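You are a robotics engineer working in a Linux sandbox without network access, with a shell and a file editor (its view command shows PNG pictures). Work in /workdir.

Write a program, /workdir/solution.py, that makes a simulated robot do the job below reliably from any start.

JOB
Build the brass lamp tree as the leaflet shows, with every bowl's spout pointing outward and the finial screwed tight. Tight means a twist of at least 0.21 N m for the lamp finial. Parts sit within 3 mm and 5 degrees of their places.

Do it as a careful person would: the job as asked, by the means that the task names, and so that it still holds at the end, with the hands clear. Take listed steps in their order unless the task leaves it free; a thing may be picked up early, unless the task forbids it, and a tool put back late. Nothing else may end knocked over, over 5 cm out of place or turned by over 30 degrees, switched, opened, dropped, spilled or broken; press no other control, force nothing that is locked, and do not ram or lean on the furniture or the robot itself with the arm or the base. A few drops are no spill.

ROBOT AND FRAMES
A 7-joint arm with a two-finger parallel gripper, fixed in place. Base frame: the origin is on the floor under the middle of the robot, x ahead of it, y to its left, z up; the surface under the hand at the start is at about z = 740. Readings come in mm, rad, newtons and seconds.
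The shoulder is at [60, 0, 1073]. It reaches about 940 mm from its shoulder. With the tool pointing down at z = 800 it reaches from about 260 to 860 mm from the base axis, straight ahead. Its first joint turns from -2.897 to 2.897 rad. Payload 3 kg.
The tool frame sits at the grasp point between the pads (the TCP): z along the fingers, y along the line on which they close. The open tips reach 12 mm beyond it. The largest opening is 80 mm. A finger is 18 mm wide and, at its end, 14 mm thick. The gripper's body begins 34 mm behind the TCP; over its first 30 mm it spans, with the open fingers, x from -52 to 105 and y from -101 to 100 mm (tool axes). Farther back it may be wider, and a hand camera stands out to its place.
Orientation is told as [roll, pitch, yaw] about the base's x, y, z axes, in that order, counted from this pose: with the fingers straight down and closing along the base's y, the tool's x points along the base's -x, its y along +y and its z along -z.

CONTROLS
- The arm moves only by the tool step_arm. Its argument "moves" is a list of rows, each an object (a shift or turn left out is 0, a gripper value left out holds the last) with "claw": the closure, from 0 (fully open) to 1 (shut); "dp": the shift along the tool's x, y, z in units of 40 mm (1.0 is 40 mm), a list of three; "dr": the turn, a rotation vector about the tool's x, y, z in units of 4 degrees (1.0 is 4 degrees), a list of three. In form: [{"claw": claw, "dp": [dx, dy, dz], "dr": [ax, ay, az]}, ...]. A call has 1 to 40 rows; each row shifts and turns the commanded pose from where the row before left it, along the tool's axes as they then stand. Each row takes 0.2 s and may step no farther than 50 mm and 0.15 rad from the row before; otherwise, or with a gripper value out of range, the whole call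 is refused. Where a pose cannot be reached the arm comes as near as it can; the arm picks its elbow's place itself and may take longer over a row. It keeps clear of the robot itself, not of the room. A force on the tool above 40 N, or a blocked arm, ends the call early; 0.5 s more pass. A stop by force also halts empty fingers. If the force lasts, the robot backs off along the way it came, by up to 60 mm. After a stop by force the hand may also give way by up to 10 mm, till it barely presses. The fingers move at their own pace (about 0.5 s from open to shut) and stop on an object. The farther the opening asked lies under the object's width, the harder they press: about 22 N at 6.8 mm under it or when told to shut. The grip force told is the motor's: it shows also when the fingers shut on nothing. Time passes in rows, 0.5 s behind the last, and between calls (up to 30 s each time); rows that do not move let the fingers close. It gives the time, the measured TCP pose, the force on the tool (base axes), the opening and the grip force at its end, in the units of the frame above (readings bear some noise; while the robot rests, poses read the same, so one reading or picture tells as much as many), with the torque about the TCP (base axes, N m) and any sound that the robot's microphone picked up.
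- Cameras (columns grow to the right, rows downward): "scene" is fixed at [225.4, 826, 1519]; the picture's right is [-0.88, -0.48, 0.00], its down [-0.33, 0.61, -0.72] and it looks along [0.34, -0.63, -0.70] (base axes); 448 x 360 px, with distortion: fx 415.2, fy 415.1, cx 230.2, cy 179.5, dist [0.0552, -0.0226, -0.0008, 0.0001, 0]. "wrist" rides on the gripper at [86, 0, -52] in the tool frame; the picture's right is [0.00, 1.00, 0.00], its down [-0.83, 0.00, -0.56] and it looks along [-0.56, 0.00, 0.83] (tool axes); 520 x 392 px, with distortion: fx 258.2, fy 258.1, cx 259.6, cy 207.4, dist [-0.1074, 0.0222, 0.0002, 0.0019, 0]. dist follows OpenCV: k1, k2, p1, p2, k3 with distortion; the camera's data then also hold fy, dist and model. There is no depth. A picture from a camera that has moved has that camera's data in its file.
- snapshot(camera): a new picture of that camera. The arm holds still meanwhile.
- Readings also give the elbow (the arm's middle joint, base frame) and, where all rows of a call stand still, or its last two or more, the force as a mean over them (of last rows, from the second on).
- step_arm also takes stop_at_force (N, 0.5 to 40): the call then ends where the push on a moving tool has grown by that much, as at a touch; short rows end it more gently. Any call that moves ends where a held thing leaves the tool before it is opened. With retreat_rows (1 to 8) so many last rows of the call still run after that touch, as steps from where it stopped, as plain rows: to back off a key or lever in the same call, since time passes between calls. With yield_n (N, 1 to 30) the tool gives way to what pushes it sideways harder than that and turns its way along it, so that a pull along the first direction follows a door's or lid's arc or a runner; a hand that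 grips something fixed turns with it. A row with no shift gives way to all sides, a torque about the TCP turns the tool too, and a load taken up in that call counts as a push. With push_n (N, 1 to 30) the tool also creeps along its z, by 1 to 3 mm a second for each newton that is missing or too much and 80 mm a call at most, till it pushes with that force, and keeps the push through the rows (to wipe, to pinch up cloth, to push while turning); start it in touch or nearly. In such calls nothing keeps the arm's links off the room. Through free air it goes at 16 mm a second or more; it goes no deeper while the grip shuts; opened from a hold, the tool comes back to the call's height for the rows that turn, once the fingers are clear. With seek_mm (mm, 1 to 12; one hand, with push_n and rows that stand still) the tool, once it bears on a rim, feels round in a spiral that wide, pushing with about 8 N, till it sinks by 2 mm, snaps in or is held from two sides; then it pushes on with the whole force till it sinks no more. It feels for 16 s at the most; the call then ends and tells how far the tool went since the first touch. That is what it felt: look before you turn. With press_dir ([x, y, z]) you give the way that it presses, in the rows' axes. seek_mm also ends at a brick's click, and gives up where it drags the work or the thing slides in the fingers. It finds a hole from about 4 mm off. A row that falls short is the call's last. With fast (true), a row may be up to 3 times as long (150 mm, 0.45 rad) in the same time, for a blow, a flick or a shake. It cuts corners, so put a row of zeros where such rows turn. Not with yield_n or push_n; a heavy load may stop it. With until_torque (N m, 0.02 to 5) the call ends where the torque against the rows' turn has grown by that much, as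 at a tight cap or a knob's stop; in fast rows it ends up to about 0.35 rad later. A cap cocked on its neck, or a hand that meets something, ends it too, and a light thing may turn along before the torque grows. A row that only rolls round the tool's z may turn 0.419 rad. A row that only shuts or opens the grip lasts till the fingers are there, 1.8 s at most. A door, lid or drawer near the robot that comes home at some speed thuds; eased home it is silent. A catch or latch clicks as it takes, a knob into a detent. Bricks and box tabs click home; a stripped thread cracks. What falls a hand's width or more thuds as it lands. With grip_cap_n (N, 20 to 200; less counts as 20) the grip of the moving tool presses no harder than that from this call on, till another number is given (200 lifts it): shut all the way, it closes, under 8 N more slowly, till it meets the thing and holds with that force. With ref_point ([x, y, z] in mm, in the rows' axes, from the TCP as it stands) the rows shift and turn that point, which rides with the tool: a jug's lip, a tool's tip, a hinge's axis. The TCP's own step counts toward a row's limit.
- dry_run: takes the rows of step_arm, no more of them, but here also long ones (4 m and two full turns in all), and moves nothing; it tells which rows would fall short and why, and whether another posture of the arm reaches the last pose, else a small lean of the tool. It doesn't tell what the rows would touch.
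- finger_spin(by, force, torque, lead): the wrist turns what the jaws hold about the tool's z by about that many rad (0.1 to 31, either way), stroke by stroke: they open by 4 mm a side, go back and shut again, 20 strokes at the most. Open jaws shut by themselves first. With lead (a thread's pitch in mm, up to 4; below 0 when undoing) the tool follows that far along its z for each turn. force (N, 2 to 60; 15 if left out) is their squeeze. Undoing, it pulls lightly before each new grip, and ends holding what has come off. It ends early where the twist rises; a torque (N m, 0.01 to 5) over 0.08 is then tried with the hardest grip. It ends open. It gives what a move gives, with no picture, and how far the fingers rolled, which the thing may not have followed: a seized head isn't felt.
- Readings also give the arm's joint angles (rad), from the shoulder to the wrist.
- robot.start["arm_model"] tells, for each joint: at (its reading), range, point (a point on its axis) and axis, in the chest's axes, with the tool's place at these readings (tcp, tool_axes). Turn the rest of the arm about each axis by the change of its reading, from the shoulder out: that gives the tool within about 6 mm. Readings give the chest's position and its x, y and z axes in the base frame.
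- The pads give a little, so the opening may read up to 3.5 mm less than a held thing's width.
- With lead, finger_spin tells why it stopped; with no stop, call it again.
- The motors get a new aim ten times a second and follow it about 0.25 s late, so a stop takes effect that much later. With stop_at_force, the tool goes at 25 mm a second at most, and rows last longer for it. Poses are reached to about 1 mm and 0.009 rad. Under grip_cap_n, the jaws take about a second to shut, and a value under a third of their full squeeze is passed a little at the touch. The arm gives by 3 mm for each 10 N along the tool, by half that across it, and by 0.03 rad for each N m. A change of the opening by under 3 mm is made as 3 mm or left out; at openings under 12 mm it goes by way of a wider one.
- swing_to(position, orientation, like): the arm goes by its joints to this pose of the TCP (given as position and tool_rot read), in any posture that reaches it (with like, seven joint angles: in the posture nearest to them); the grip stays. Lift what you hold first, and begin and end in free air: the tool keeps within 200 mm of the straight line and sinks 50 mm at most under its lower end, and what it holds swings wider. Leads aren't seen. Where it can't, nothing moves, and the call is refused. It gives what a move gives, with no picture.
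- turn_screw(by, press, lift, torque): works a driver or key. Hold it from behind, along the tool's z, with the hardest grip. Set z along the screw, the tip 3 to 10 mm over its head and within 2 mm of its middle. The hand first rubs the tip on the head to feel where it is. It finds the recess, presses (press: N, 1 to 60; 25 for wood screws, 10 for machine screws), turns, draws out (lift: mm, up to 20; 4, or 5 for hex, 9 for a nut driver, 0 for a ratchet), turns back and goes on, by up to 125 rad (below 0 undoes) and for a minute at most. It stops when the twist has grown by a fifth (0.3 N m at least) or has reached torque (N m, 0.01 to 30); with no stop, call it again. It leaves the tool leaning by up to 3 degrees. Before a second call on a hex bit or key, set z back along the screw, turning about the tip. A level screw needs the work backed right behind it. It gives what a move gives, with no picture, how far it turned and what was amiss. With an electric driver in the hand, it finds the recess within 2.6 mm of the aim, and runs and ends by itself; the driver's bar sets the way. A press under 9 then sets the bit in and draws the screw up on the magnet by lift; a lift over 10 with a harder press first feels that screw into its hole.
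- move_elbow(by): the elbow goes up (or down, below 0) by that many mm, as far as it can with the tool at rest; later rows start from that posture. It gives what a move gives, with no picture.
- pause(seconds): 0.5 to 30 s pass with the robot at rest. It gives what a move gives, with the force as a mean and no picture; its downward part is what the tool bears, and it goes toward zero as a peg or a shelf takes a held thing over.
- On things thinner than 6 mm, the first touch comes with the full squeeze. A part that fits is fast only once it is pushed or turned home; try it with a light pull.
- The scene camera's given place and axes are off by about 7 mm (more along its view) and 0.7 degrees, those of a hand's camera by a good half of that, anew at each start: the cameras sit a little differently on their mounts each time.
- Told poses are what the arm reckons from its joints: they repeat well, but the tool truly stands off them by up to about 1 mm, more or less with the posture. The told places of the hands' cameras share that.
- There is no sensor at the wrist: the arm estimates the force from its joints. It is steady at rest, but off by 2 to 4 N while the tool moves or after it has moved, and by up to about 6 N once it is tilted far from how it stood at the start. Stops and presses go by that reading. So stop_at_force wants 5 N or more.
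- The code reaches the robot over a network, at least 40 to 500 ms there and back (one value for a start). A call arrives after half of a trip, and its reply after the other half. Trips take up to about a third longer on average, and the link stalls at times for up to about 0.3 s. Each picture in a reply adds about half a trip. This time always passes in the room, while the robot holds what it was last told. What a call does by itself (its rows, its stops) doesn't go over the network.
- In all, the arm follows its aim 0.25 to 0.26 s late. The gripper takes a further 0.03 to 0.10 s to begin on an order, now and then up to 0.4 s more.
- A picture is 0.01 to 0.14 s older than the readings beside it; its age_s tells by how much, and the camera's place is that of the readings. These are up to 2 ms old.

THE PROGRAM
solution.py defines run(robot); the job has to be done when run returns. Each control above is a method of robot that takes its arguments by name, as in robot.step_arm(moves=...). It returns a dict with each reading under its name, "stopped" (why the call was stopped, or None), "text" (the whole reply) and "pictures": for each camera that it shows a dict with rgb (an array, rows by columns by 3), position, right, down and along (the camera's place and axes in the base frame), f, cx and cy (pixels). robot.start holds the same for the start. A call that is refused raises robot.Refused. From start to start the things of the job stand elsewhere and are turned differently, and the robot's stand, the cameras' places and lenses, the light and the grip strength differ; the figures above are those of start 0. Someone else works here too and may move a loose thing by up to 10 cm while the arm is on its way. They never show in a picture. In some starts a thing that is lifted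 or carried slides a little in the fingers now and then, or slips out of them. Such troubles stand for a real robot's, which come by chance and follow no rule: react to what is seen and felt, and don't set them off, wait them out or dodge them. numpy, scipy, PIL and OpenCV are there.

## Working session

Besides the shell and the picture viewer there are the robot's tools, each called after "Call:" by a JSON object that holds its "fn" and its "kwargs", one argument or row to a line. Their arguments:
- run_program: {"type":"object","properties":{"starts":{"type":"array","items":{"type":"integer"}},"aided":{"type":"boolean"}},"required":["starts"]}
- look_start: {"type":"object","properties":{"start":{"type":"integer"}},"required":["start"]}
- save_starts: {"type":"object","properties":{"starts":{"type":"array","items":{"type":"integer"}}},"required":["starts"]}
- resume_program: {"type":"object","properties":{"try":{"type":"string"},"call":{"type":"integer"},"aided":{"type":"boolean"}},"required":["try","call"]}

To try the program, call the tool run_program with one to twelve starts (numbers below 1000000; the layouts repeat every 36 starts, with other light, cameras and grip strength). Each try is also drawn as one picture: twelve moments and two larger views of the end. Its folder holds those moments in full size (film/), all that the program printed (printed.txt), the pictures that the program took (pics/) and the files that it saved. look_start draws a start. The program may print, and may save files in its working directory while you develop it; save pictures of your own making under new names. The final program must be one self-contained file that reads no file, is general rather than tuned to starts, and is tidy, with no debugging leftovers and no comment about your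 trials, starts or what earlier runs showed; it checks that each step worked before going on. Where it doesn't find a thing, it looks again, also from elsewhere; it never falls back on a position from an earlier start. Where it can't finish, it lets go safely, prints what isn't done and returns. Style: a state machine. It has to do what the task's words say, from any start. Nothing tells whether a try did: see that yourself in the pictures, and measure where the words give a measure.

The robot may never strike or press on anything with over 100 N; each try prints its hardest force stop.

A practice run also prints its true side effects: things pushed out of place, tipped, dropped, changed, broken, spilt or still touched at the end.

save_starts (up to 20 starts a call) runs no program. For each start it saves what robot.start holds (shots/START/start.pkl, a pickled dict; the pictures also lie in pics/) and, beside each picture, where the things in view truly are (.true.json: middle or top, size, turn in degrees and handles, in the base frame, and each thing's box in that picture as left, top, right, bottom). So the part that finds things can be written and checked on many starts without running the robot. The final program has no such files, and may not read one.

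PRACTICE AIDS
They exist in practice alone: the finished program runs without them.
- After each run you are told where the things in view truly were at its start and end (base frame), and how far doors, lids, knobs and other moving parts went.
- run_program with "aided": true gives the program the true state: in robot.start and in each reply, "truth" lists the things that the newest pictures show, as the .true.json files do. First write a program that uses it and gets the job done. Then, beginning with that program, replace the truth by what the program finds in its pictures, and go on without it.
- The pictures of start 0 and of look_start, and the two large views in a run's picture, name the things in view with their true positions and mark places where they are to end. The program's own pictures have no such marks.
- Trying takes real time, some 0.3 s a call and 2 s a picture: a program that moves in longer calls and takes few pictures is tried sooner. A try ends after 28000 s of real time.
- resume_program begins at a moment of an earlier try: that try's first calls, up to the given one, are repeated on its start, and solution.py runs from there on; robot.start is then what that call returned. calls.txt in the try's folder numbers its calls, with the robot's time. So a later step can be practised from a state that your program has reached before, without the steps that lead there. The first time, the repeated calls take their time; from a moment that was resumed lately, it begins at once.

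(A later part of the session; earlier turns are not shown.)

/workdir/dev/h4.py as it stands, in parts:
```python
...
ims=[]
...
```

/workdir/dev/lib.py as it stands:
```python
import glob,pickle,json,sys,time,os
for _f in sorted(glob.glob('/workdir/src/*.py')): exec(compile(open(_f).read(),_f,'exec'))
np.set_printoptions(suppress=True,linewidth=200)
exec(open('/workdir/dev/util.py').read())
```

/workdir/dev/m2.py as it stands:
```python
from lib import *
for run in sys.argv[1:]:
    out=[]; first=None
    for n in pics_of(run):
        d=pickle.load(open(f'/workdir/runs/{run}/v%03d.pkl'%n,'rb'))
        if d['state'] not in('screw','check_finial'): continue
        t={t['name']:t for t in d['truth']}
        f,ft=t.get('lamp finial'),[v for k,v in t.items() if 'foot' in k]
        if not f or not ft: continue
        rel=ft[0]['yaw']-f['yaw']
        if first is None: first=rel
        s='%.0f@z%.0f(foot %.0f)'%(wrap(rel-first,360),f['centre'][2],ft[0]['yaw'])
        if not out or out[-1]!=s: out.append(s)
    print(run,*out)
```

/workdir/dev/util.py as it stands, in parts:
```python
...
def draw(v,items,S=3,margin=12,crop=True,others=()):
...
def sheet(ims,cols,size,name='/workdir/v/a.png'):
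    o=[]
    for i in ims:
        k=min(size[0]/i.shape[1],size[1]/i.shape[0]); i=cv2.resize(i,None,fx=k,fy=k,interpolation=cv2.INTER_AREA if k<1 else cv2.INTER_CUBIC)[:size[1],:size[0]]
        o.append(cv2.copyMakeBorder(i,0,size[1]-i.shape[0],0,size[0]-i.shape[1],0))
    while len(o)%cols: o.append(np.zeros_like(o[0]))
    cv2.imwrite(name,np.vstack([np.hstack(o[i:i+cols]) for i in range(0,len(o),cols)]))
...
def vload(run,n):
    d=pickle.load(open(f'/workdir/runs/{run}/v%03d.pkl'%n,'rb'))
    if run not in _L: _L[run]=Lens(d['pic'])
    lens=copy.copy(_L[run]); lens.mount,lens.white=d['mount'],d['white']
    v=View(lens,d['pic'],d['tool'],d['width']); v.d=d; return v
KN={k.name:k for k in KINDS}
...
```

Call:
{"fn": "run_program", "kwargs": {
  "starts": [114,118,125,126,127,128,131,132,134,135,136,137],
  "aided": true
}}

```text
start 114: the program ran to its end; ended at 1733 s after 783 calls; force stops 0; side effects: none; picture: runs/030_start114/film.png
truly, at the start (base frame, mm): lamp tree foot middle [630.0, 134.0, 842.0], turned 138.0 degrees; brass lamp bowl middle [360.0, 374.0, 753.0], turned 158.0 degrees; brass lamp bowl middle [393.0, 256.0, 753.0], turned 39.0 degrees; brass lamp bowl middle [367.0, 459.0, 753.0], turned 178.0 degrees; brass lamp bowl middle [511.0, 305.0, 759.0], turned -69.0 degrees; copper lamp bowl middle [492.0, 12.0, 753.0], turned 64.0 degrees; copper lamp bowl middle [432.0, -123.0, 753.0], turned 86.0 degrees; copper lamp bowl middle [346.0, -62.0, 753.0], turned 37.0 degrees; copper lamp bowl middle [536.0, -225.0, 759.0], turned 85.0 degrees; wide lamp cross middle [655.0, 395.0, 769.0], turned -45.0 degrees; lamp stem middle [641.0, -81.0, 781.0], turned 129.0 degrees; narrow lamp cross middle [722.0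, -336.0, 767.0], turned -119.0 degrees; lamp finial middle [711.0, -29.0, 752.0], turned 138.0 degrees; copper bowl board middle [623.0, -190.0, 748.0], turned -90.0 degrees
truly, at the end (base frame, mm): lamp tree foot middle [630.0, 134.0, 842.0], turned 138.0 degrees; brass lamp bowl middle [562.0, 196.0, 845.0], turned -131.0 degrees; brass lamp bowl middle [699.0, 73.0, 845.0], turned 48.0 degrees; brass lamp bowl middle [692.0, 202.0, 845.0], turned 137.0 degrees; brass lamp bowl middle [569.0, 66.0, 845.0], turned -42.0 degrees; copper lamp bowl middle [633.0, 71.0, 921.0], turned 3.0 degrees; copper lamp bowl middle [567.0, 132.0, 921.0], turned -87.0 degrees; copper lamp bowl middle [693.0, 137.0, 921.0], turned 93.0 degrees; copper lamp bowl middle [627.0, 198.0, 921.0], turned -176.0 degrees; wide lamp cross middle [630.0, 134.0, 843.0], turned -132.0 degrees; lamp stem middle [630.0, 135.0, 881.0], turned -106.0 degrees; narrow lamp cross middle [630.0, 134.0, 918.0], turned 2.0 degrees; lamp finial middle [630.0, 134.0, 956.0], turned -151.0 degrees
The lamp tree is built, and its finial is tight.
clock 1732 {'survey': 3, 'examine': 23, 'pick': 17, 'adjust': 1, 'recover': 1}

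start 118: the program ran to its end; ended at 1745 s after 819 calls; force stops 0; side effects: none; picture: runs/030_start118/film.png
truly, at the start (base frame, mm): lamp tree foot middle [612.0, -5.0, 842.0], turned -180.0 degrees; brass lamp bowl middle [483.0, 495.0, 749.0], turned 163.0 degrees; brass lamp bowl middle [465.0, 111.0, 753.0], turned 107.0 degrees; brass lamp bowl middle [402.0, 361.0, 753.0], turned -134.0 degrees; brass lamp bowl middle [418.0, 249.0, 753.0], turned 65.0 degrees; copper lamp bowl middle [512.0, -177.0, 759.0], turned -82.0 degrees; copper lamp bowl middle [450.0, -187.0, 748.0], turned -125.0 degrees; copper lamp bowl middle [450.0, -299.0, 748.0], turned -178.0 degrees; copper lamp bowl middle [385.0, -132.0, 753.0], turned 37.0 degrees; wide lamp cross middle [657.0, 333.0, 769.0], turned -1.0 degrees; lamp stem middle [688.0, -152.0, 781.0], turned 163.0 degrees; narrow lamp cross middle [587.0, -308.0, 768.0], turned -89.0 degrees; lamp finial middle [748.0, -84.0, 754.0], turned -83.0 degrees; brass bowl board middle [605.0, 315.0, 748.0], turned -90.0 degrees
truly, at the end (base frame, mm): lamp tree foot middle [612.0, -5.0, 842.0], turned -180.0 degrees; brass lamp bowl middle [612.0, 87.0, 845.0], turned -178.0 degrees; brass lamp bowl middle [520.0, -5.0, 845.0], turned -91.0 degrees; brass lamp bowl middle [612.0, -97.0, 845.0], turned 0.0 degrees; brass lamp bowl middle [704.0, -5.0, 845.0], turned 90.0 degrees; copper lamp bowl middle [657.0, -50.0, 921.0], turned 46.0 degrees; copper lamp bowl middle [567.0, 40.0, 921.0], turned -135.0 degrees; copper lamp bowl middle [656.0, 40.0, 921.0], turned 136.0 degrees; copper lamp bowl middle [567.0, -50.0, 921.0], turned -44.0 degrees; wide lamp cross middle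 [612.0, -5.0, 843.0], turned -180.0 degrees; lamp stem middle [612.0, -5.0, 881.0], turned -116.0 degrees; narrow lamp cross middle [612.0, -5.0, 918.0], turned -45.0 degrees; lamp finial middle [612.0, -5.0, 956.0], turned -31.0 degrees; brass bowl board middle [605.0, 315.0, 748.0], turned -90.0 degrees
The lamp tree is built, and its finial is tight.
clock 1745 {'survey': 2, 'examine': 25, 'pick': 19, 'adjust': 1, 'recover': 0}

start 125: the program ran to its end; ended at 2127 s after 1081 calls; force stops 0; side effects: none; picture: runs/030_start125/film.png
truly, at the start (base frame, mm): lamp tree foot middle [658.0, 4.0, 842.0], turned -90.0 degrees; brass lamp bowl middle [517.0, 320.0, 750.0], turned -28.0 degrees; brass lamp bowl middle [579.0, 149.0, 750.0], turned -19.0 degrees; brass lamp bowl middle [553.0, 466.0, 751.0], turned 109.0 degrees; brass lamp bowl middle [411.0, 171.0, 753.0], turned 119.0 degrees; copper lamp bowl middle [502.0, -138.0, 753.0], turned 55.0 degrees; copper lamp bowl middle [504.0, -329.0, 753.0], turned 102.0 degrees; copper lamp bowl middle [562.0, -248.0, 759.0], turned -104.0 degrees; copper lamp bowl middle [444.0, -257.0, 753.0], turned -176.0 degrees; wide lamp cross middle [743.0, 407.0, 769.0], turned -98.0 degrees; lamp stem middle [661.0, -114.0, 765.0], turned -46.0 degrees; narrow lamp cross middle [699.0, -261.0, 768.0], turned 173.0 degrees; lamp finial middle [772.0, -42.0, 754.0], turned 116.0 degrees; copper bowl board middle [655.0, -285.0, 748.0], turned -90.0 degrees
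truly, at the end (base frame, mm): lamp tree foot middle [658.0, 4.0, 842.0], turned -90.0 degrees; brass lamp bowl middle [658.0, 97.0, 845.0], turned -179.0 degrees; brass lamp bowl middle [751.0, 4.0, 846.0], turned 91.0 degrees; brass lamp bowl middle [656.0, 85.0, 750.0], turned -82.0 degrees; brass lamp bowl middle [566.0, 4.0, 846.0], turned -90.0 degrees; copper lamp bowl middle [502.0, -138.0, 753.0], turned 55.0 degrees; copper lamp bowl middle [504.0, -329.0, 753.0], turned 102.0 degrees; copper lamp bowl middle [562.0, -248.0, 759.0], turned -104.0 degrees; copper lamp bowl middle [444.0, -257.0, 753.0], turned -176.0 degrees; wide lamp cross middle [658.0, 4.0, 843.0], turned -90.0 degrees; lamp stem middle [368.0, -381.0, 765.0], turned -126.0 degrees; narrow lamp cross middle [699.0, -261.0, 768.0], turned 173.0 degrees; lamp finial middle [389.0, 332.0, 755.0], turned 169.0 degrees; lamp tree leaflet middle [934.0, -24.0, 873.0], turned -94.0 degrees; copper bowl board middle [655.0, -285.0, 748.0], turned -90.0 degrees; brass bowl board middle [677.0, 315.0, 748.0], turned -90.0 degrees
Not finished: gave up getting on after "there is no way to take the brass bowl".
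Not mounted: 1 x brass bowl, 1 x stem, 1 x narrow cross, 4 x copper bowl, 1 x finial
The finial is not screwed tight.
clock 2127 {'survey': 13, 'examine': 41, 'pick': 9, 'adjust': 0, 'recover': 12}

start 126: the program ran to its end; ended at 1247 s after 555 calls; force stops 0; side effects: none; picture: runs/030_start126/film.png
truly, at the start (base frame, mm): lamp tree foot middle [745.0, 106.0, 842.0], turned -30.0 degrees; brass lamp bowl middle [619.0, 412.0, 759.0], turned -103.0 degrees; brass lamp bowl middle [482.0, 322.0, 753.0], turned -176.0 degrees; brass lamp bowl middle [441.0, 422.0, 753.0], turned 148.0 degrees; brass lamp bowl middle [621.0, 266.0, 759.0], turned -68.0 degrees; copper lamp bowl middle [627.0, -134.0, 759.0], turned -85.0 degrees; copper lamp bowl middle [470.0, -346.0, 753.0], turned 90.0 degrees; copper lamp bowl middle [513.0, -106.0, 753.0], turned 110.0 degrees; copper lamp bowl middle [511.0, -272.0, 753.0], turned -155.0 degrees; wide lamp cross middle [811.0, 434.0, 769.0], turned -59.0 degrees; lamp stem middle [714.0, -87.0, 765.0], turned -131.0 degrees; narrow lamp cross middle [858.0, -342.0, 766.0], turned -97.0 degrees; lamp finial middle [814.0, -47.0, 754.0], turned -71.0 degrees
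truly, at the end (base frame, mm): lamp tree foot middle [745.0, 106.0, 842.0], turned -31.0 degrees; brass lamp bowl middle [793.0, 185.0, 845.0], turned 150.0 degrees; brass lamp bowl middle [824.0, 58.0, 845.0], turned 60.0 degrees; brass lamp bowl middle [667.0, 154.0, 845.0], turned -121.0 degrees; brass lamp bowl middle [698.0, 28.0, 845.0], turned -30.0 degrees; copper lamp bowl middle [761.0, 45.0, 921.0], turned 14.0 degrees; copper lamp bowl middle [806.0, 122.0, 921.0], turned 106.0 degrees; copper lamp bowl middle [684.0, 91.0, 921.0], turned -76.0 degrees; copper lamp bowl middle [729.0, 168.0, 921.0], turned -166.0 degrees; wide lamp cross middle [745.0, 106.0, 843.0], turned 59.0 degrees; lamp stem middle [745.0, 107.0, 881.0], turned -119.0 degrees; narrow lamp cross middle [745.0, 106.0, 918.0], turned 14.0 degrees; lamp finial middle [745.0, 106.0, 956.0], turned -106.0 degrees
The lamp tree is built, and its finial is tight.
clock 1246 {'survey': 1, 'examine': 15, 'pick': 14, 'adjust': 1, 'recover': 0}

start 127: the program ran to its end; ended at 1557 s after 653 calls; force stops 0; side effects: none; picture: runs/030_start127/film.png
truly, at the start (base frame, mm): lamp tree foot middle [755.0, 87.0, 842.0], turned 110.0 degrees; brass lamp bowl middle [627.0, 405.0, 759.0], turned -103.0 degrees; brass lamp bowl middle [571.0, 277.0, 749.0], turned -30.0 degrees; brass lamp bowl middle [529.0, 504.0, 753.0], turned -75.0 degrees; brass lamp bowl middle [420.0, 281.0, 753.0], turned 139.0 degrees; copper lamp bowl middle [636.0, -92.0, 753.0], turned -31.0 degrees; copper lamp bowl middle [462.0, -312.0, 753.0], turned 66.0 degrees; copper lamp bowl middle [468.0, -128.0, 753.0], turned -123.0 degrees; copper lamp bowl middle [511.0, -216.0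, 753.0], turned 68.0 degrees; wide lamp cross middle [831.0, 421.0, 769.0], turned -6.0 degrees; lamp stem middle [755.0, -153.0, 781.0], turned 13.0 degrees; narrow lamp cross middle [690.0, -354.0, 768.0], turned -69.0 degrees; lamp finial middle [798.0, -38.0, 752.0], turned -48.0 degrees
truly, at the end (base frame, mm): lamp tree foot middle [755.0, 87.0, 842.0], turned 110.0 degrees; brass lamp bowl middle [725.0, 174.0, 845.0], turned -160.0 degrees; brass lamp bowl middle [668.0, 57.0, 845.0], turned -71.0 degrees; brass lamp bowl middle [786.0, 0.0, 845.0], turned 19.0 degrees; brass lamp bowl middle [842.0, 117.0, 845.0], turned 110.0 degrees; copper lamp bowl middle [781.0, 144.0, 921.0], turned 157.0 degrees; copper lamp bowl middle [697.0, 113.0, 921.0], turned -114.0 degrees; copper lamp bowl middle [728.0, 29.0, 921.0], turned -25.0 degrees; copper lamp bowl middle [813.0, 60.0, 921.0], turned 65.0 degrees; wide lamp cross middle [755.0, 87.0, 843.0], turned 19.0 degrees; lamp stem middle [755.0, 87.0, 881.0], turned -176.0 degrees; narrow lamp cross middle [755.0, 87.0, 918.0], turned -25.0 degrees; lamp finial middle [755.0, 87.0, 956.0], turned 171.0 degrees
The lamp tree is built, and its finial is tight.
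clock 1557 {'survey': 2, 'examine': 17, 'pick': 15, 'adjust': 2, 'recover': 1}

start 128: the program ran to its end; ended at 1352 s after 614 calls; force stops 0; side effects: none; picture: runs/030_start128/film.png
truly, at the start (base frame, mm): lamp tree foot middle [670.0, 136.0, 842.0], turned 174.0 degrees; brass lamp bowl middle [345.0, 273.0, 753.0], turned -147.0 degrees; brass lamp bowl middle [301.0, 393.0, 753.0], turned -177.0 degrees; brass lamp bowl middle [324.0, 515.0, 753.0], turned -20.0 degrees; brass lamp bowl middle [431.0, 261.0, 753.0], turned -104.0 degrees; copper lamp bowl middle [320.0, -104.0, 753.0], turned 9.0 degrees; copper lamp bowl middle [512.0, -294.0, 759.0], turned -69.0 degrees; copper lamp bowl middle [449.0, -111.0, 753.0], turned 21.0 degrees; copper lamp bowl middle [414.0, -39.0, 753.0], turned -149.0 degrees; wide lamp cross middle [666.0, 344.0, 769.0], turned 91.0 degrees; lamp stem middle [630.0, -23.0, 765.0], turned 126.0 degrees; narrow lamp cross middle [636.0, -162.0, 768.0], turned 82.0 degrees; lamp finial middle [730.0, -14.0, 754.0], turned -79.0 degrees; brass bowl board middle [605.0, 415.0, 748.0], turned -90.0 degrees
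truly, at the end (base frame, mm): lamp tree foot middle [670.0, 136.0, 842.0], turned 173.0 degrees; brass lamp bowl middle [658.0, 44.0, 845.0], turned -7.0 degrees; brass lamp bowl middle [761.0, 124.0, 845.0], turned 84.0 degrees; brass lamp bowl middle [578.0, 147.0, 845.0], turned -97.0 degrees; brass lamp bowl middle [681.0, 227.0, 845.0], turned 173.0 degrees; copper lamp bowl middle [719.0, 175.0, 921.0], turned 129.0 degrees; copper lamp bowl middle [630.0, 186.0, 921.0], turned -143.0 degrees; copper lamp bowl middle [709.0, 86.0, 921.0], turned 38.0 degrees; copper lamp bowl middle [620.0, 97.0, 921.0], turned -52.0 degrees; wide lamp cross middle [670.0, 136.0, 843.0], turned -97.0 degrees; lamp stem middle [669.0, 136.0, 881.0], turned -137.0 degrees; narrow lamp cross middle [669.0, 136.0, 918.0], turned 128.0 degrees; lamp finial middle [670.0, 136.0, 956.0], turned -56.0 degrees
The lamp tree is built, and its finial is tight.
clock 1351 {'survey': 2, 'examine': 17, 'pick': 13, 'adjust': 0, 'recover': 1}

start 131: the program ran to its end; ended at 1700 s after 668 calls; force stops 0; side effects: none; picture: runs/030_start131/film.png
truly, at the start (base frame, mm): lamp tree foot middle [631.0, 160.0, 842.0], turned -10.0 degrees; brass lamp bowl middle [512.0, 304.0, 753.0], turned -2.0 degrees; brass lamp bowl middle [619.0, 429.0, 759.0], turned 85.0 degrees; brass lamp bowl middle [555.0, 548.0, 751.0], turned 177.0 degrees; brass lamp bowl middle [611.0, 355.0, 759.0], turned -69.0 degrees; copper lamp bowl middle [493.0, -126.0, 753.0], turned 64.0 degrees; copper lamp bowl middle [587.0, 19.0, 750.0], turned 111.0 degrees; copper lamp bowl middle [490.0, -18.0, 753.0], turned 67.0 degrees; copper lamp bowl middle [555.0, -164.0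, 753.0], turned 104.0 degrees; wide lamp cross middle [755.0, 445.0, 769.0], turned -45.0 degrees; lamp stem middle [662.0, -45.0, 781.0], turned -168.0 degrees; narrow lamp cross middle [785.0, -256.0, 768.0], turned 43.0 degrees; lamp finial middle [757.0, 37.0, 754.0], turned -180.0 degrees
truly, at the end (base frame, mm): lamp tree foot middle [631.0, 160.0, 842.0], turned -12.0 degrees; brass lamp bowl middle [541.0, 180.0, 845.0], turned -102.0 degrees; brass lamp bowl middle [720.0, 140.0, 845.0], turned 78.0 degrees; brass lamp bowl middle [650.0, 250.0, 845.0], turned 169.0 degrees; brass lamp bowl middle [611.0, 70.0, 845.0], turned -12.0 degrees; copper lamp bowl middle [666.0, 108.0, 921.0], turned 35.0 degrees; copper lamp bowl middle [683.0, 195.0, 921.0], turned 126.0 degrees; copper lamp bowl middle [578.0, 125.0, 921.0], turned -57.0 degrees; copper lamp bowl middle [595.0, 213.0, 921.0], turned -146.0 degrees; wide lamp cross middle [631.0, 160.0, 843.0], turned -12.0 degrees; lamp stem middle [630.0, 160.0, 881.0], turned -94.0 degrees; narrow lamp cross middle [631.0, 160.0, 918.0], turned 34.0 degrees; lamp finial middle [631.0, 160.0, 956.0], turned 18.0 degrees
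The lamp tree is built, and its finial is tight.
clock 1699 {'survey': 1, 'examine': 17, 'pick': 16, 'adjust': 1, 'recover': 0}

start 132: the program ran to its end; ended at 1695 s after 768 calls; force stops 0; side effects: none; picture: runs/030_start132/film.png
truly, at the start (base frame, mm): lamp tree foot middle [627.0, 83.0, 842.0], turned 50.0 degrees; brass lamp bowl middle [562.0, 416.0, 759.0], turned -104.0 degrees; brass lamp bowl middle [366.0, 427.0, 753.0], turned -113.0 degrees; brass lamp bowl middle [561.0, 531.0, 751.0], turned 109.0 degrees; brass lamp bowl middle [421.0, 241.0, 753.0], turned 137.0 degrees; copper lamp bowl middle [418.0, -79.0, 753.0], turned 164.0 degrees; copper lamp bowl middle [466.0, -261.0, 753.0], turned 121.0 degrees; copper lamp bowl middle [509.0, -101.0, 750.0], turned 157.0 degrees; copper lamp bowl middle [460.0, -371.0, 753.0], turned 169.0 degrees; wide lamp cross middle [730.0, 448.0, 769.0], turned -166.0 degrees; lamp stem middle [708.0, -68.0, 765.0], turned 142.0 degrees; narrow lamp cross middle [718.0, -395.0, 763.0], turned 153.0 degrees; lamp finial middle [795.0, 133.0, 754.0], turned -77.0 degrees; copper bowl board middle [661.0, -241.0, 748.0], turned -88.0 degrees
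truly, at the end (base frame, mm): lamp tree foot middle [627.0, 83.0, 842.0], turned 49.0 degrees; brass lamp bowl middle [559.0, 143.0, 845.0], turned -132.0 degrees; brass lamp bowl middle [566.0, 14.0, 845.0], turned -41.0 degrees; brass lamp bowl middle [688.0, 151.0, 845.0], turned 140.0 degrees; brass lamp bowl middle [696.0, 21.0, 845.0], turned 50.0 degrees; copper lamp bowl middle [630.0, 19.0, 921.0], turned 3.0 degrees; copper lamp bowl middle [690.0, 86.0, 921.0], turned 94.0 degrees; copper lamp bowl middle [564.0, 80.0, 921.0], turned -87.0 degrees; copper lamp bowl middle [624.0, 146.0, 921.0], turned -175.0 degrees; wide lamp cross middle [627.0, 82.0, 843.0], turned 48.0 degrees; lamp stem middle [627.0, 83.0, 881.0], turned -111.0 degrees; narrow lamp cross middle [627.0, 83.0, 918.0], turned 3.0 degrees; lamp finial middle [627.0, 83.0, 956.0], turned -60.0 degrees
The lamp tree is built, and its finial is tight.
clock 1695 {'survey': 3, 'examine': 16, 'pick': 16, 'adjust': 3, 'recover': 2}

start 134: the program ran to its end; ended at 1170 s after 516 calls; force stops 0; side effects: none; picture: runs/030_start134/film.png
truly, at the start (base frame, mm): lamp tree foot middle [740.0, 38.0, 842.0], turned 70.0 degrees; brass lamp bowl middle [498.0, 370.0, 753.0], turned 87.0 degrees; brass lamp bowl middle [486.0, 166.0, 753.0], turned 89.0 degrees; brass lamp bowl middle [611.0, 422.0, 759.0], turned -82.0 degrees; brass lamp bowl middle [484.0, 238.0, 753.0], turned 24.0 degrees; copper lamp bowl middle [495.0, -275.0, 753.0], turned 67.0 degrees; copper lamp bowl middle [630.0, -404.0, 759.0], turned -67.0 degrees; copper lamp bowl middle [453.0, -136.0, 753.0], turned -117.0 degrees; copper lamp bowl middle [500.0, -379.0, 753.0],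 turned -167.0 degrees; wide lamp cross middle [755.0, 295.0, 769.0], turned -45.0 degrees; lamp stem middle [664.0, -99.0, 765.0], turned 153.0 degrees; narrow lamp cross middle [851.0, -355.0, 768.0], turned 49.0 degrees; lamp finial middle [818.0, -186.0, 768.0], turned -148.0 degrees
truly, at the end (base frame, mm): lamp tree foot middle [740.0, 38.0, 842.0], turned 70.0 degrees; brass lamp bowl middle [827.0, 6.0, 845.0], turned 71.0 degrees; brass lamp bowl middle [654.0, 69.0, 845.0], turned -111.0 degrees; brass lamp bowl middle [772.0, 124.0, 845.0], turned 160.0 degrees; brass lamp bowl middle [709.0, -49.0, 845.0], turned -20.0 degrees; copper lamp bowl middle [798.0, 65.0, 921.0], turned 116.0 degrees; copper lamp bowl middle [713.0, 96.0, 921.0], turned -154.0 degrees; copper lamp bowl middle [683.0, 11.0, 921.0], turned -64.0 degrees; copper lamp bowl middle [767.0, -19.0, 921.0], turned 25.0 degrees; wide lamp cross middle [740.0, 38.0, 843.0], turned -20.0 degrees; lamp stem middle [741.0, 38.0, 881.0], turned -128.0 degrees; narrow lamp cross middle [740.0, 38.0, 918.0], turned -155.0 degrees; lamp finial middle [740.0, 38.0, 956.0], turned -130.0 degrees
The lamp tree is built, and its finial is tight.
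clock 1169 {'survey': 1, 'examine': 13, 'pick': 12, 'adjust': 0, 'recover': 0}

start 135: the program ran to its end; ended at 1211 s after 574 calls; force stops 0; side effects: none; picture: runs/030_start135/film.png
truly, at the start (base frame, mm): lamp tree foot middle [630.0, 108.0, 842.0], turned 169.0 degrees; brass lamp bowl middle [561.0, 452.0, 759.0], turned -104.0 degrees; brass lamp bowl middle [383.0, 267.0, 753.0], turned 74.0 degrees; brass lamp bowl middle [394.0, 446.0, 753.0], turned 15.0 degrees; brass lamp bowl middle [457.0, 301.0, 753.0], turned -172.0 degrees; copper lamp bowl middle [562.0, -77.0, 759.0], turned -82.0 degrees; copper lamp bowl middle [462.0, -284.0, 753.0], turned 4.0 degrees; copper lamp bowl middle [429.0, -52.0, 753.0], turned -72.0 degrees; copper lamp bowl middle [354.0, -153.0, 753.0], turned 142.0 degrees; wide lamp cross middle [705.0, 395.0, 769.0], turned -45.0 degrees; lamp stem middle [677.0, -1.0, 756.0], turned 3.0 degrees; narrow lamp cross middle [786.0, -258.0, 768.0], turned 171.0 degrees; lamp finial middle [765.0, 30.0, 752.0], turned -76.0 degrees; copper bowl board middle [655.0, -185.0, 748.0], turned -90.0 degrees
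truly, at the end (base frame, mm): lamp tree foot middle [629.0, 108.0, 842.0], turned 169.0 degrees; brass lamp bowl middle [719.0, 90.0, 845.0], turned 78.0 degrees; brass lamp bowl middle [648.0, 198.0, 845.0], turned 170.0 degrees; brass lamp bowl middle [611.0, 18.0, 845.0], turned -12.0 degrees; brass lamp bowl middle [539.0, 127.0, 845.0], turned -100.0 degrees; copper lamp bowl middle [594.0, 162.0, 921.0], turned -147.0 degrees; copper lamp bowl middle [577.0, 74.0, 921.0], turned -56.0 degrees; copper lamp bowl middle [665.0, 56.0, 921.0], turned 34.0 degrees; copper lamp bowl middle [682.0, 144.0, 921.0], turned 124.0 degrees; wide lamp cross middle [629.0, 108.0, 843.0], turned 78.0 degrees; lamp stem middle [630.0, 109.0, 881.0], turned 157.0 degrees; narrow lamp cross middle [629.0, 109.0, 918.0], turned -57.0 degrees; lamp finial middle [629.0, 108.0, 956.0], turned -60.0 degrees
The lamp tree is built, and its finial is tight.
clock 1211 {'survey': 1, 'examine': 15, 'pick': 15, 'adjust': 0, 'recover': 0}

start 136: the program ran to its end; ended at 1340 s after 553 calls; force stops 0; side effects: none; picture: runs/030_start136/film.png
truly, at the start (base frame, mm): lamp tree foot middle [651.0, 219.0, 842.0], turned 89.0 degrees; brass lamp bowl middle [425.0, 353.0, 753.0], turned -136.0 degrees; brass lamp bowl middle [435.0, 555.0, 753.0], turned 83.0 degrees; brass lamp bowl middle [430.0, 453.0, 753.0], turned -31.0 degrees; brass lamp bowl middle [569.0, 363.0, 759.0], turned -70.0 degrees; copper lamp bowl middle [374.0, -236.0, 753.0], turned -20.0 degrees; copper lamp bowl middle [533.0, 35.0, 749.0], turned -150.0 degrees; copper lamp bowl middle [500.0, -73.0, 748.0], turned -159.0 degrees; copper lamp bowl middle [405.0, -161.0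, 753.0], turned 172.0 degrees; wide lamp cross middle [723.0, 511.0, 769.0], turned 173.0 degrees; lamp stem middle [634.0, 4.0, 781.0], turned -121.0 degrees; narrow lamp cross middle [714.0, -262.0, 768.0], turned -61.0 degrees; lamp finial middle [794.0, 195.0, 754.0], turned -32.0 degrees; copper bowl board middle [655.0, -135.0, 748.0], turned -90.0 degrees
truly, at the end (base frame, mm): lamp tree foot middle [650.0, 219.0, 842.0], turned 88.0 degrees; brass lamp bowl middle [559.0, 223.0, 845.0], turned -92.0 degrees; brass lamp bowl middle [742.0, 214.0, 845.0], turned 88.0 degrees; brass lamp bowl middle [655.0, 311.0, 845.0], turned 178.0 degrees; brass lamp bowl middle [646.0, 127.0, 845.0], turned -2.0 degrees; copper lamp bowl middle [697.0, 262.0, 921.0], turned 133.0 degrees; copper lamp bowl middle [604.0, 176.0, 921.0], turned -49.0 degrees; copper lamp bowl middle [607.0, 265.0, 921.0], turned -138.0 degrees; copper lamp bowl middle [693.0, 173.0, 921.0], turned 43.0 degrees; wide lamp cross middle [650.0, 219.0, 843.0], turned -3.0 degrees; lamp stem middle [650.0, 219.0, 881.0], turned 31.0 degrees; narrow lamp cross middle [650.0, 219.0, 918.0], turned -47.0 degrees; lamp finial middle [650.0, 219.0, 956.0], turned -26.0 degrees
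The lamp tree is built, and its finial is tight.
clock 1339 {'survey': 1, 'examine': 15, 'pick': 14, 'adjust': 0, 'recover': 0}

start 137: the program ran to its end; ended at 1657 s after 742 calls; force stops 0; side effects: none; picture: runs/030_start137/film.png
truly, at the start (base frame, mm): lamp tree foot middle [654.0, 83.0, 842.0], turned 117.0 degrees; brass lamp bowl middle [514.0, 299.0, 753.0], turned 155.0 degrees; brass lamp bowl middle [619.0, 329.0, 759.0], turned 85.0 degrees; brass lamp bowl middle [571.0, 517.0, 751.0], turned 113.0 degrees; brass lamp bowl middle [553.0, 404.0, 751.0], turned -161.0 degrees; copper lamp bowl middle [612.0, -130.0, 759.0], turned -81.0 degrees; copper lamp bowl middle [502.0, -125.0, 753.0], turned -3.0 degrees; copper lamp bowl middle [438.0, -154.0, 753.0], turned -65.0 degrees; copper lamp bowl middle [622.0, -273.0, 759.0], turned 86.0 degrees; wide lamp cross middle [779.0, 433.0, 769.0], turned -84.0 degrees; lamp stem middle [836.0, -144.0, 781.0], turned 40.0 degrees; narrow lamp cross middle [779.0, -360.0, 768.0], turned -108.0 degrees; lamp finial middle [841.0, -48.0, 752.0], turned 118.0 degrees
truly, at the end (base frame, mm): lamp tree foot middle [690.0, 2.0, 842.0], turned 115.0 degrees; brass lamp bowl middle [607.0, -37.0, 845.0], turned -67.0 degrees; brass lamp bowl middle [652.0, 85.0, 845.0], turned -154.0 degrees; brass lamp bowl middle [730.0, -81.0, 845.0], turned 26.0 degrees; brass lamp bowl middle [774.0, 41.0, 845.0], turned 116.0 degrees; copper lamp bowl middle [631.0, 23.0, 921.0], turned -110.0 degrees; copper lamp bowl middle [750.0, -19.0, 921.0], turned 71.0 degrees; copper lamp bowl middle [711.0, 62.0, 921.0], turned 161.0 degrees; copper lamp bowl middle [669.0, -58.0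, 921.0], turned -20.0 degrees; wide lamp cross middle [691.0, 2.0, 843.0], turned 25.0 degrees; lamp stem middle [691.0, 2.0, 881.0], turned -139.0 degrees; narrow lamp cross middle [690.0, 2.0, 918.0], turned -19.0 degrees; lamp finial middle [690.0, 2.0, 956.0], turned 119.0 degrees
The lamp tree is built, and its finial is tight.
clock 1656 {'survey': 3, 'examine': 17, 'pick': 18, 'adjust': 4, 'recover': 2}
```

```bash
cd /workdir/dev; W=190 ./lg 030 125 380 1150 | grep -v "^ *whole\|^ *lamp.*True\|examine.* -$" | head -90
```

```text
 382 c175 carry v cpu0 [387.7 306.9 755.0 y80.0 t90.0@80] L15/0 slide 0 cost 1.6
 feel v51 d[ 0.1 -0.1 -0.4] r[-0. -0.1 -0.2] s0.54
 382 c178 aim v51-51 cpu1 [387.7 306.9 755.0 y80.0 t90.0@80]
 386 c179 lower v cpu0 short 0.4 F [-1.6, 0.6, 0.9]
 390 c181 release v cpu0 
 settle v52 finial d[-3.7 0.3 -0.1] r[ 0.1 -0. -0.6] s0.53
 390 c183 check_table v52-52 cpu0 
 390 c184 choose v cpu11 brass bowl [575.2 159.3 741.8 y-121.9 t42.3@-53] cost 9.3 L5/0 w42 own 2.0 to table
 settle v53 brass bowl d[-0. 0.2 0.1] r[ 0.2 0.5 -0.8] s0.64
 feel v54 d[0. 0.5 0.1] r[ 0.7 0.3 -0.6] s0.65
 423 c184 pick v53-54 cpu2 w 39.8 F27
 430 c198 carry v cpu0 [389.9 452.7 742.1 y-9.6 t43.0@60] L4/0 slide 0 cost 3.2
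 feel v55 d[-0.3 -0.1 -0.2] r[-0.6 0.4 -1. ] s0.58
 430 c201 aim v55-55 cpu1 [389.9 452.7 742.1 y-9.6 t43.0@60]
 440 c202 lower v cpu0 short 0.6 F [-0.9, 1.7, 3.0]
 443 c207 release v cpu0 
 settle v56 brass bowl d[ 5.5 -3. -0. ] r[4. 3.5 7.4] s0.40
 443 c209 check_table v56-56 cpu0 
 464 c210 examine v57-59 cpu13 brass bowl [391.1 452.4 741.9 y-1.6 t41.9@37] s0.55
 464 c221 choose v cpu3 wide cross [742.9 406.3 756.5 y81.9 t0.0@-140] cost 3.8 L45/0 w26 own 1.2 to lamp
 settle v60 wide cross d[-0.1 0. 0.1] r[-0. 0. 0.1] s0.52
 feel v61 d[-0.2 0. 0. ] r[-0.2 -0. 0.1] s0.55
 495 c221 pick v60-61 cpu3 w 27.4 F27
 refused swing_to it found no way there; nothing moved
 507 c235 carry v cpu1 [658.1 4.3 830.4 y-179.8 t0.0@0] L45/0 slide 6 cost 0.0
 feel v62 d[-0.1 -0.1 -0.1] r[-0. -0.1 -0.1] s0.54
 base v62 foot d[0. 0. 0.] r[0. 0. 0.] s0.00
 509 c240 aim !! Trouble('the foot is not where it was')
 STOP step_arm c246 stopped in row 23: touch [0.3, 0.5, 1.3]
 528 c242 recover v cpu0 
 555 c248 survey v63-69 cpu9 
 rod 0.0
 rod -0.8
 rod -0.7
 rod -0.8
 607 c270 sight_foot v70-77 cpu3 [658.1 4.2 740.2 y-0.2 t0.0@0]
 621 c297 examine v78-79 cpu2 wide cross [385.7 -51.6 740.6 y42.2 t0.0@123] s0.62
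 621 c304 choose v cpu1 wide cross [385.7 -51.6 740.6 y42.2 t0.0@123] cost 2.5 L49/0 w28 own 0.0 to lamp
 settle v80 wide cross d[ 0.2 0.2 -0.3] r[-0. 0. 0.] s0.57
 STOP step_arm c315 stopped in row 5: the held thing left the tool [-2.9, -0.9, 2.6]
 642 c304 pick !! Trouble('the arm was stopped on its way')
 646 c315 recover v cpu0 
 671 c316 survey v81-87 cpu8 
 rod -0.4
 rod -0.3
 rod -1.2
 rod -1.4
 723 c337 sight_foot v88-95 cpu3 [658.0 4.4 740.3 y-0.4 t0.0@0]
 736 c364 examine v96-97 cpu2 wide cross [385.2 -50.4 740.5 y42.3 t0.0@107] s0.59
 736 c371 choose v cpu1 wide cross [385.2 -50.4 740.5 y42.3 t0.0@107] cost 2.7 L49/0 w28 own 0.0 to lamp
 settle v98 wide cross d[-0.2 -0. 0.1] r[-0. -0. -0.1] s0.64
 feel v99 d[-0.2 -0.1 -0.7] r[ 0.3 -0.1 0.3] s0.53
 760 c371 pick v98-99 cpu2 w 27.9 F27
 767 c384 carry v cpu0 [658.0 4.4 830.3 y89.6 t0.0@0] L50/0 slide 6 cost 0.0
 feel v100 d[ 0.1 0.1 -1.6] r[-0.5 -0.3 -0. ] s0.53
 base v100 foot d[ 0. -0.2 0. ] r[0. 0. 0.] s0.45
 770 c386 aim v100-100 cpu2 [658.1 4.2 830.3 y89.6 t0.0@-64]
 STOP step_arm c393 stopped in row 19: touch [-0.9, -0.1, -0.9]
 787 c388 lower v cpu0 short 7.9 F [1.3, 0.6, 1.7]
 791 c394 release v cpu0 
 791 c396 check_lamp v101-101 cpu0 
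 791 c397 choose v cpu0 
 803 c397 inspect v102-103 cpu1 
 803 c404 choose v cpu1 brass bowl [548.6 455.8 742.4 y9.7 t43.0@89] cost 5.8 L23/2 w50 own 3.0 to lamp
 settle v104 brass bowl d[0.1 0.1 0. ] r[0.2 0.1 0. ] s0.56
 feel v105 d[-1.1 0.1 0.2] r[ 0.8 0.7 -0.5] s0.63
 827 c404 pick v104-105 cpu2 w 47.9 F27
 835 c418 carry v cpu0 [746.0 4.1 832.3 y44.8 t0.0@0] L-19/1 slide 0 cost 2.5
 feel v106 d[0.5 1.8 1.8] r[-14. -7.7 -0. ] s0.47
 836 c421 aim v106-106 cpu1 [746.0 4.1 832.3 y44.8 t0.0@0]
 840 c423 carry v cpu0 [746.0 4.1 832.3 y44.8 t0.0@0] L-35/2 slide 0 cost 2.5
 feel v107 d[0.1 0.2 0. ] r[0.2 0.3 0.3] s0.35
 base v107 wide cross d[-0.2 -0. 0.5] r[-0.2 0.3 -0. ] s0.52
 841 c424 aim v107-107 cpu1 [745.8 4.0 832.3 y44.8 t0.3@42]
 STOP step_arm c431 stopped in row 7: touch [-4.7, 0.1, 1.8]
 STOP step_arm c432 stopped in row 4: touch [-3.1, 0.0, 1.3]
 STOP step_arm c433 stopped in row 5: it sank and bears again, or is held from two sides [-0.9, 2.1, 1.8]
 the tool went since the first touch : [-0.2, 2.4, -7.9]
 858 c426 lower v cpu0 short -0.8 F [-1.0, 1.7, 0.8]
 861 c434 release v cpu0 
 lamp v108 brass bowl False [0. 0. 0.] t0.0 y45.0 x0.1 s0.17
 lamp v110 brass bowl False [0. 0. 0.] t0.0 y45.0 x0.1 s0.06
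 873 c436 check_lamp v108-110 cpu4 
 891 c444 examine v111-112 cpu8 brass bowl [665.3 80.6 741.5 y-157.3 t40.7@141] s0.53
 891 c454 choose v cpu0 
 914 c454 inspect v113-114 cpu1 
 914 c463 choose v cpu7 brass bowl [526.2 326.0 742.1 y-101.2 t42.2@-159] cost 8.3 L-11/9 w42 own 2.1 to table
 settle v115 brass bowl d[-0.9 0.3 -0.3] r[-0.4 0.7 0.1] s0.62
 STOP step_arm c476 stopped in row 7: the held thing left the tool [-2.3, 1.7, 2.4]
 944 c463 pick !! Trouble('the arm was stopped on its way')
```

```bash
cd /workdir/runs; for s in 114 118 126 127 128 131 132 134 135 136 137; do echo "== $s"; grep "!!" 030_start$s/log.txt | cut -c1-150; grep SPIN 030_start$s/log.txt | sed -e "s/.*'by': \([0-9.]*\).*'torque': \([0-9.]*\), 'lead': 1.0} \(.*\)/\1 \2 \3/" | awk '{printf "%.1f/%s%s ", $1,$2, ($3=="None"?"-":"T")} END{print ""}'; done; cd ../dev; python m2.py 030_start{114,118,126,127,128,131,132,134,135,136,137}
```

```text
== 114
1337 c666 carry !! Trouble('the arm was stopped on its way')
13.0/0.4- 13.0/0.4- 11.7/0.4- 1.5/0.26T 1.5/0.4- 1.5/0.4- 
== 118
13.0/0.4- 13.0/0.4- 11.7/0.4- 1.5/0.26T 1.5/0.4- 1.5/0.4- 
== 126
13.0/0.4- 13.0/0.4- 11.7/0.4- 1.5/0.26T 1.5/0.4- 1.5/0.4- 
== 127
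 514 c223 pick !! Trouble('the brass bowl has turned in the fingers')
13.0/0.4- 13.0/0.4- 11.7/0.4- 1.5/0.26T 1.5/0.4- 1.5/0.4- 
== 128
 723 c363 pick !! Trouble('the copper bowl has turned in the fingers')
13.0/0.4- 13.0/0.4- 11.7/0.4- 1.5/0.26- 1.5/0.26T 1.5/0.4- 1.5/0.4- 
== 131
13.0/0.4- 13.0/0.4- 11.7/0.4- 1.5/0.26- 1.5/0.26- 1.5/0.26- 1.5/0.26- 1.5/0.26- 1.5/0.23- 1.5/0.23- 1.5/0.23- 1.5/0.23T 1.5/0.4- 1.5/0.4- 
== 132
 477 c255 pick !! Unreachable('there is no free way for the arm')
 854 c468 pick !! Trouble('the copper bowl has turned in the fingers')
13.0/0.4- 13.0/0.4- 11.7/0.4- 1.5/0.26- 1.5/0.26- 1.5/0.26- 1.5/0.26- 1.5/0.26- 1.5/0.23- 1.5/0.23- 1.5/0.23- 1.5/0.23- 1.5/0.23T 1.5/0.4- 1.5/0.4- 
== 134
13.0/0.4- 13.0/0.4- 11.7/0.4- 1.5/0.26T 1.5/0.4- 1.5/0.4- 
== 135
13.0/0.4- 13.0/0.4- 11.7/0.4- 1.5/0.26T 1.5/0.4- 1.5/0.4- 
== 136
13.0/0.4- 13.0/0.4- 11.7/0.4- 1.5/0.26T 1.5/0.4- 1.5/0.4- 
== 137
  51 c28 sight_foot !! Trouble('the foot is not where it was')
 584 c269 pick !! Trouble('the brass bowl has turned in the fingers')
13.0/0.4- 13.0/0.4- 11.7/0.4- 1.5/0.26T 1.5/0.4- 1.5/0.4- 
030_start114 0@z962(foot 138) 21@z956(foot 138)
030_start118 0@z962(foot -180) 17@z956(foot -180)
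030_start126 0@z962(foot -30) 19@z956(foot -31)
030_start127 0@z962(foot 110) 18@z956(foot 110)
030_start128 0@z962(foot 174) 20@z956(foot 173)
030_start131 0@z962(foot -10) 17@z956(foot -11) 20@z956(foot -12)
030_start132 0@z962(foot 50) 19@z956(foot 50) 21@z956(foot 49)
030_start134 0@z962(foot 70) 20@z956(foot 70)
030_start135 0@z962(foot 169) 23@z956(foot 169)
030_start136 0@z962(foot 89) 21@z956(foot 88)
030_start137 0@z962(foot 116) 20@z956(foot 115)
```

```bash
cd /workdir/dev; cat h4.py; python - <<'EOF'
from lib import *
run='030_start125'; ims=[]
for n in (104,105,106,107,108,109):
    v=vload(run,n); h=v.d['held']; items=[(KN[h[0]].shape,v.tool@h[1])] if h else []
    ims.append(draw(v,items,2,crop=False))
    print(n,v.d['state'],round(v.width,1),[(np.round(t['centre']).tolist(),t['yaw'],t.get('tilt')) for t in v.d['truth'] if t['name']=='brass lamp bowl'])
sheet(ims,3,(600,450))
EOF
```

```text
from lib import *
ims=[]
for a in sys.argv[1:]:
    run,n=a.rsplit(':',1); v=vload(run,int(n)); d=v.d; k=KN[d['held'][0]]; T=v.tool@d['held'][1]
    ims.append(draw(v,[(k.shape,T)],S=4,margin=14))
sheet(ims,3,(600,560))
104 pick 65.6 [([517.0, 320.0, 750.0], -28.0, 43), ([402.0, 458.0, 749.0], 104.0, 42), ([553.0, 466.0, 751.0], 109.0, 43), ([411.0, 171.0, 753.0], 119.0, 0)]
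105 pick 47.9 [([517.0, 320.0, 750.0], -28.0, 43), ([402.0, 458.0, 749.0], 104.0, 42), ([555.0, 466.0, 806.0], 109.0, 42), ([411.0, 171.0, 753.0], 119.0, 0)]
106 aim 40.1 [([517.0, 320.0, 750.0], -28.0, 43), ([402.0, 458.0, 749.0], 104.0, 42), ([747.0, 17.0, 881.0], 155.0, 6), ([411.0, 171.0, 753.0], 119.0, 0)]
107 aim 40.1 [([517.0, 320.0, 750.0], -28.0, 43), ([402.0, 458.0, 749.0], 104.0, 42), ([746.0, 16.0, 882.0], 155.0, 13), ([411.0, 171.0, 753.0], 119.0, 0)]
108 check_lamp 58.0 [([517.0, 320.0, 750.0], -28.0, 43), ([402.0, 458.0, 749.0], 104.0, 42), ([656.0, 85.0, 750.0], -82.0, 42), ([411.0, 171.0, 753.0], 119.0, 0)]
109 check_lamp 58.0 [([517.0, 320.0, 750.0], -28.0, 43), ([402.0, 458.0, 749.0], 104.0, 42), ([656.0, 85.0, 750.0], -82.0, 42), ([411.0, 171.0, 753.0], 119.0, 0)]
```

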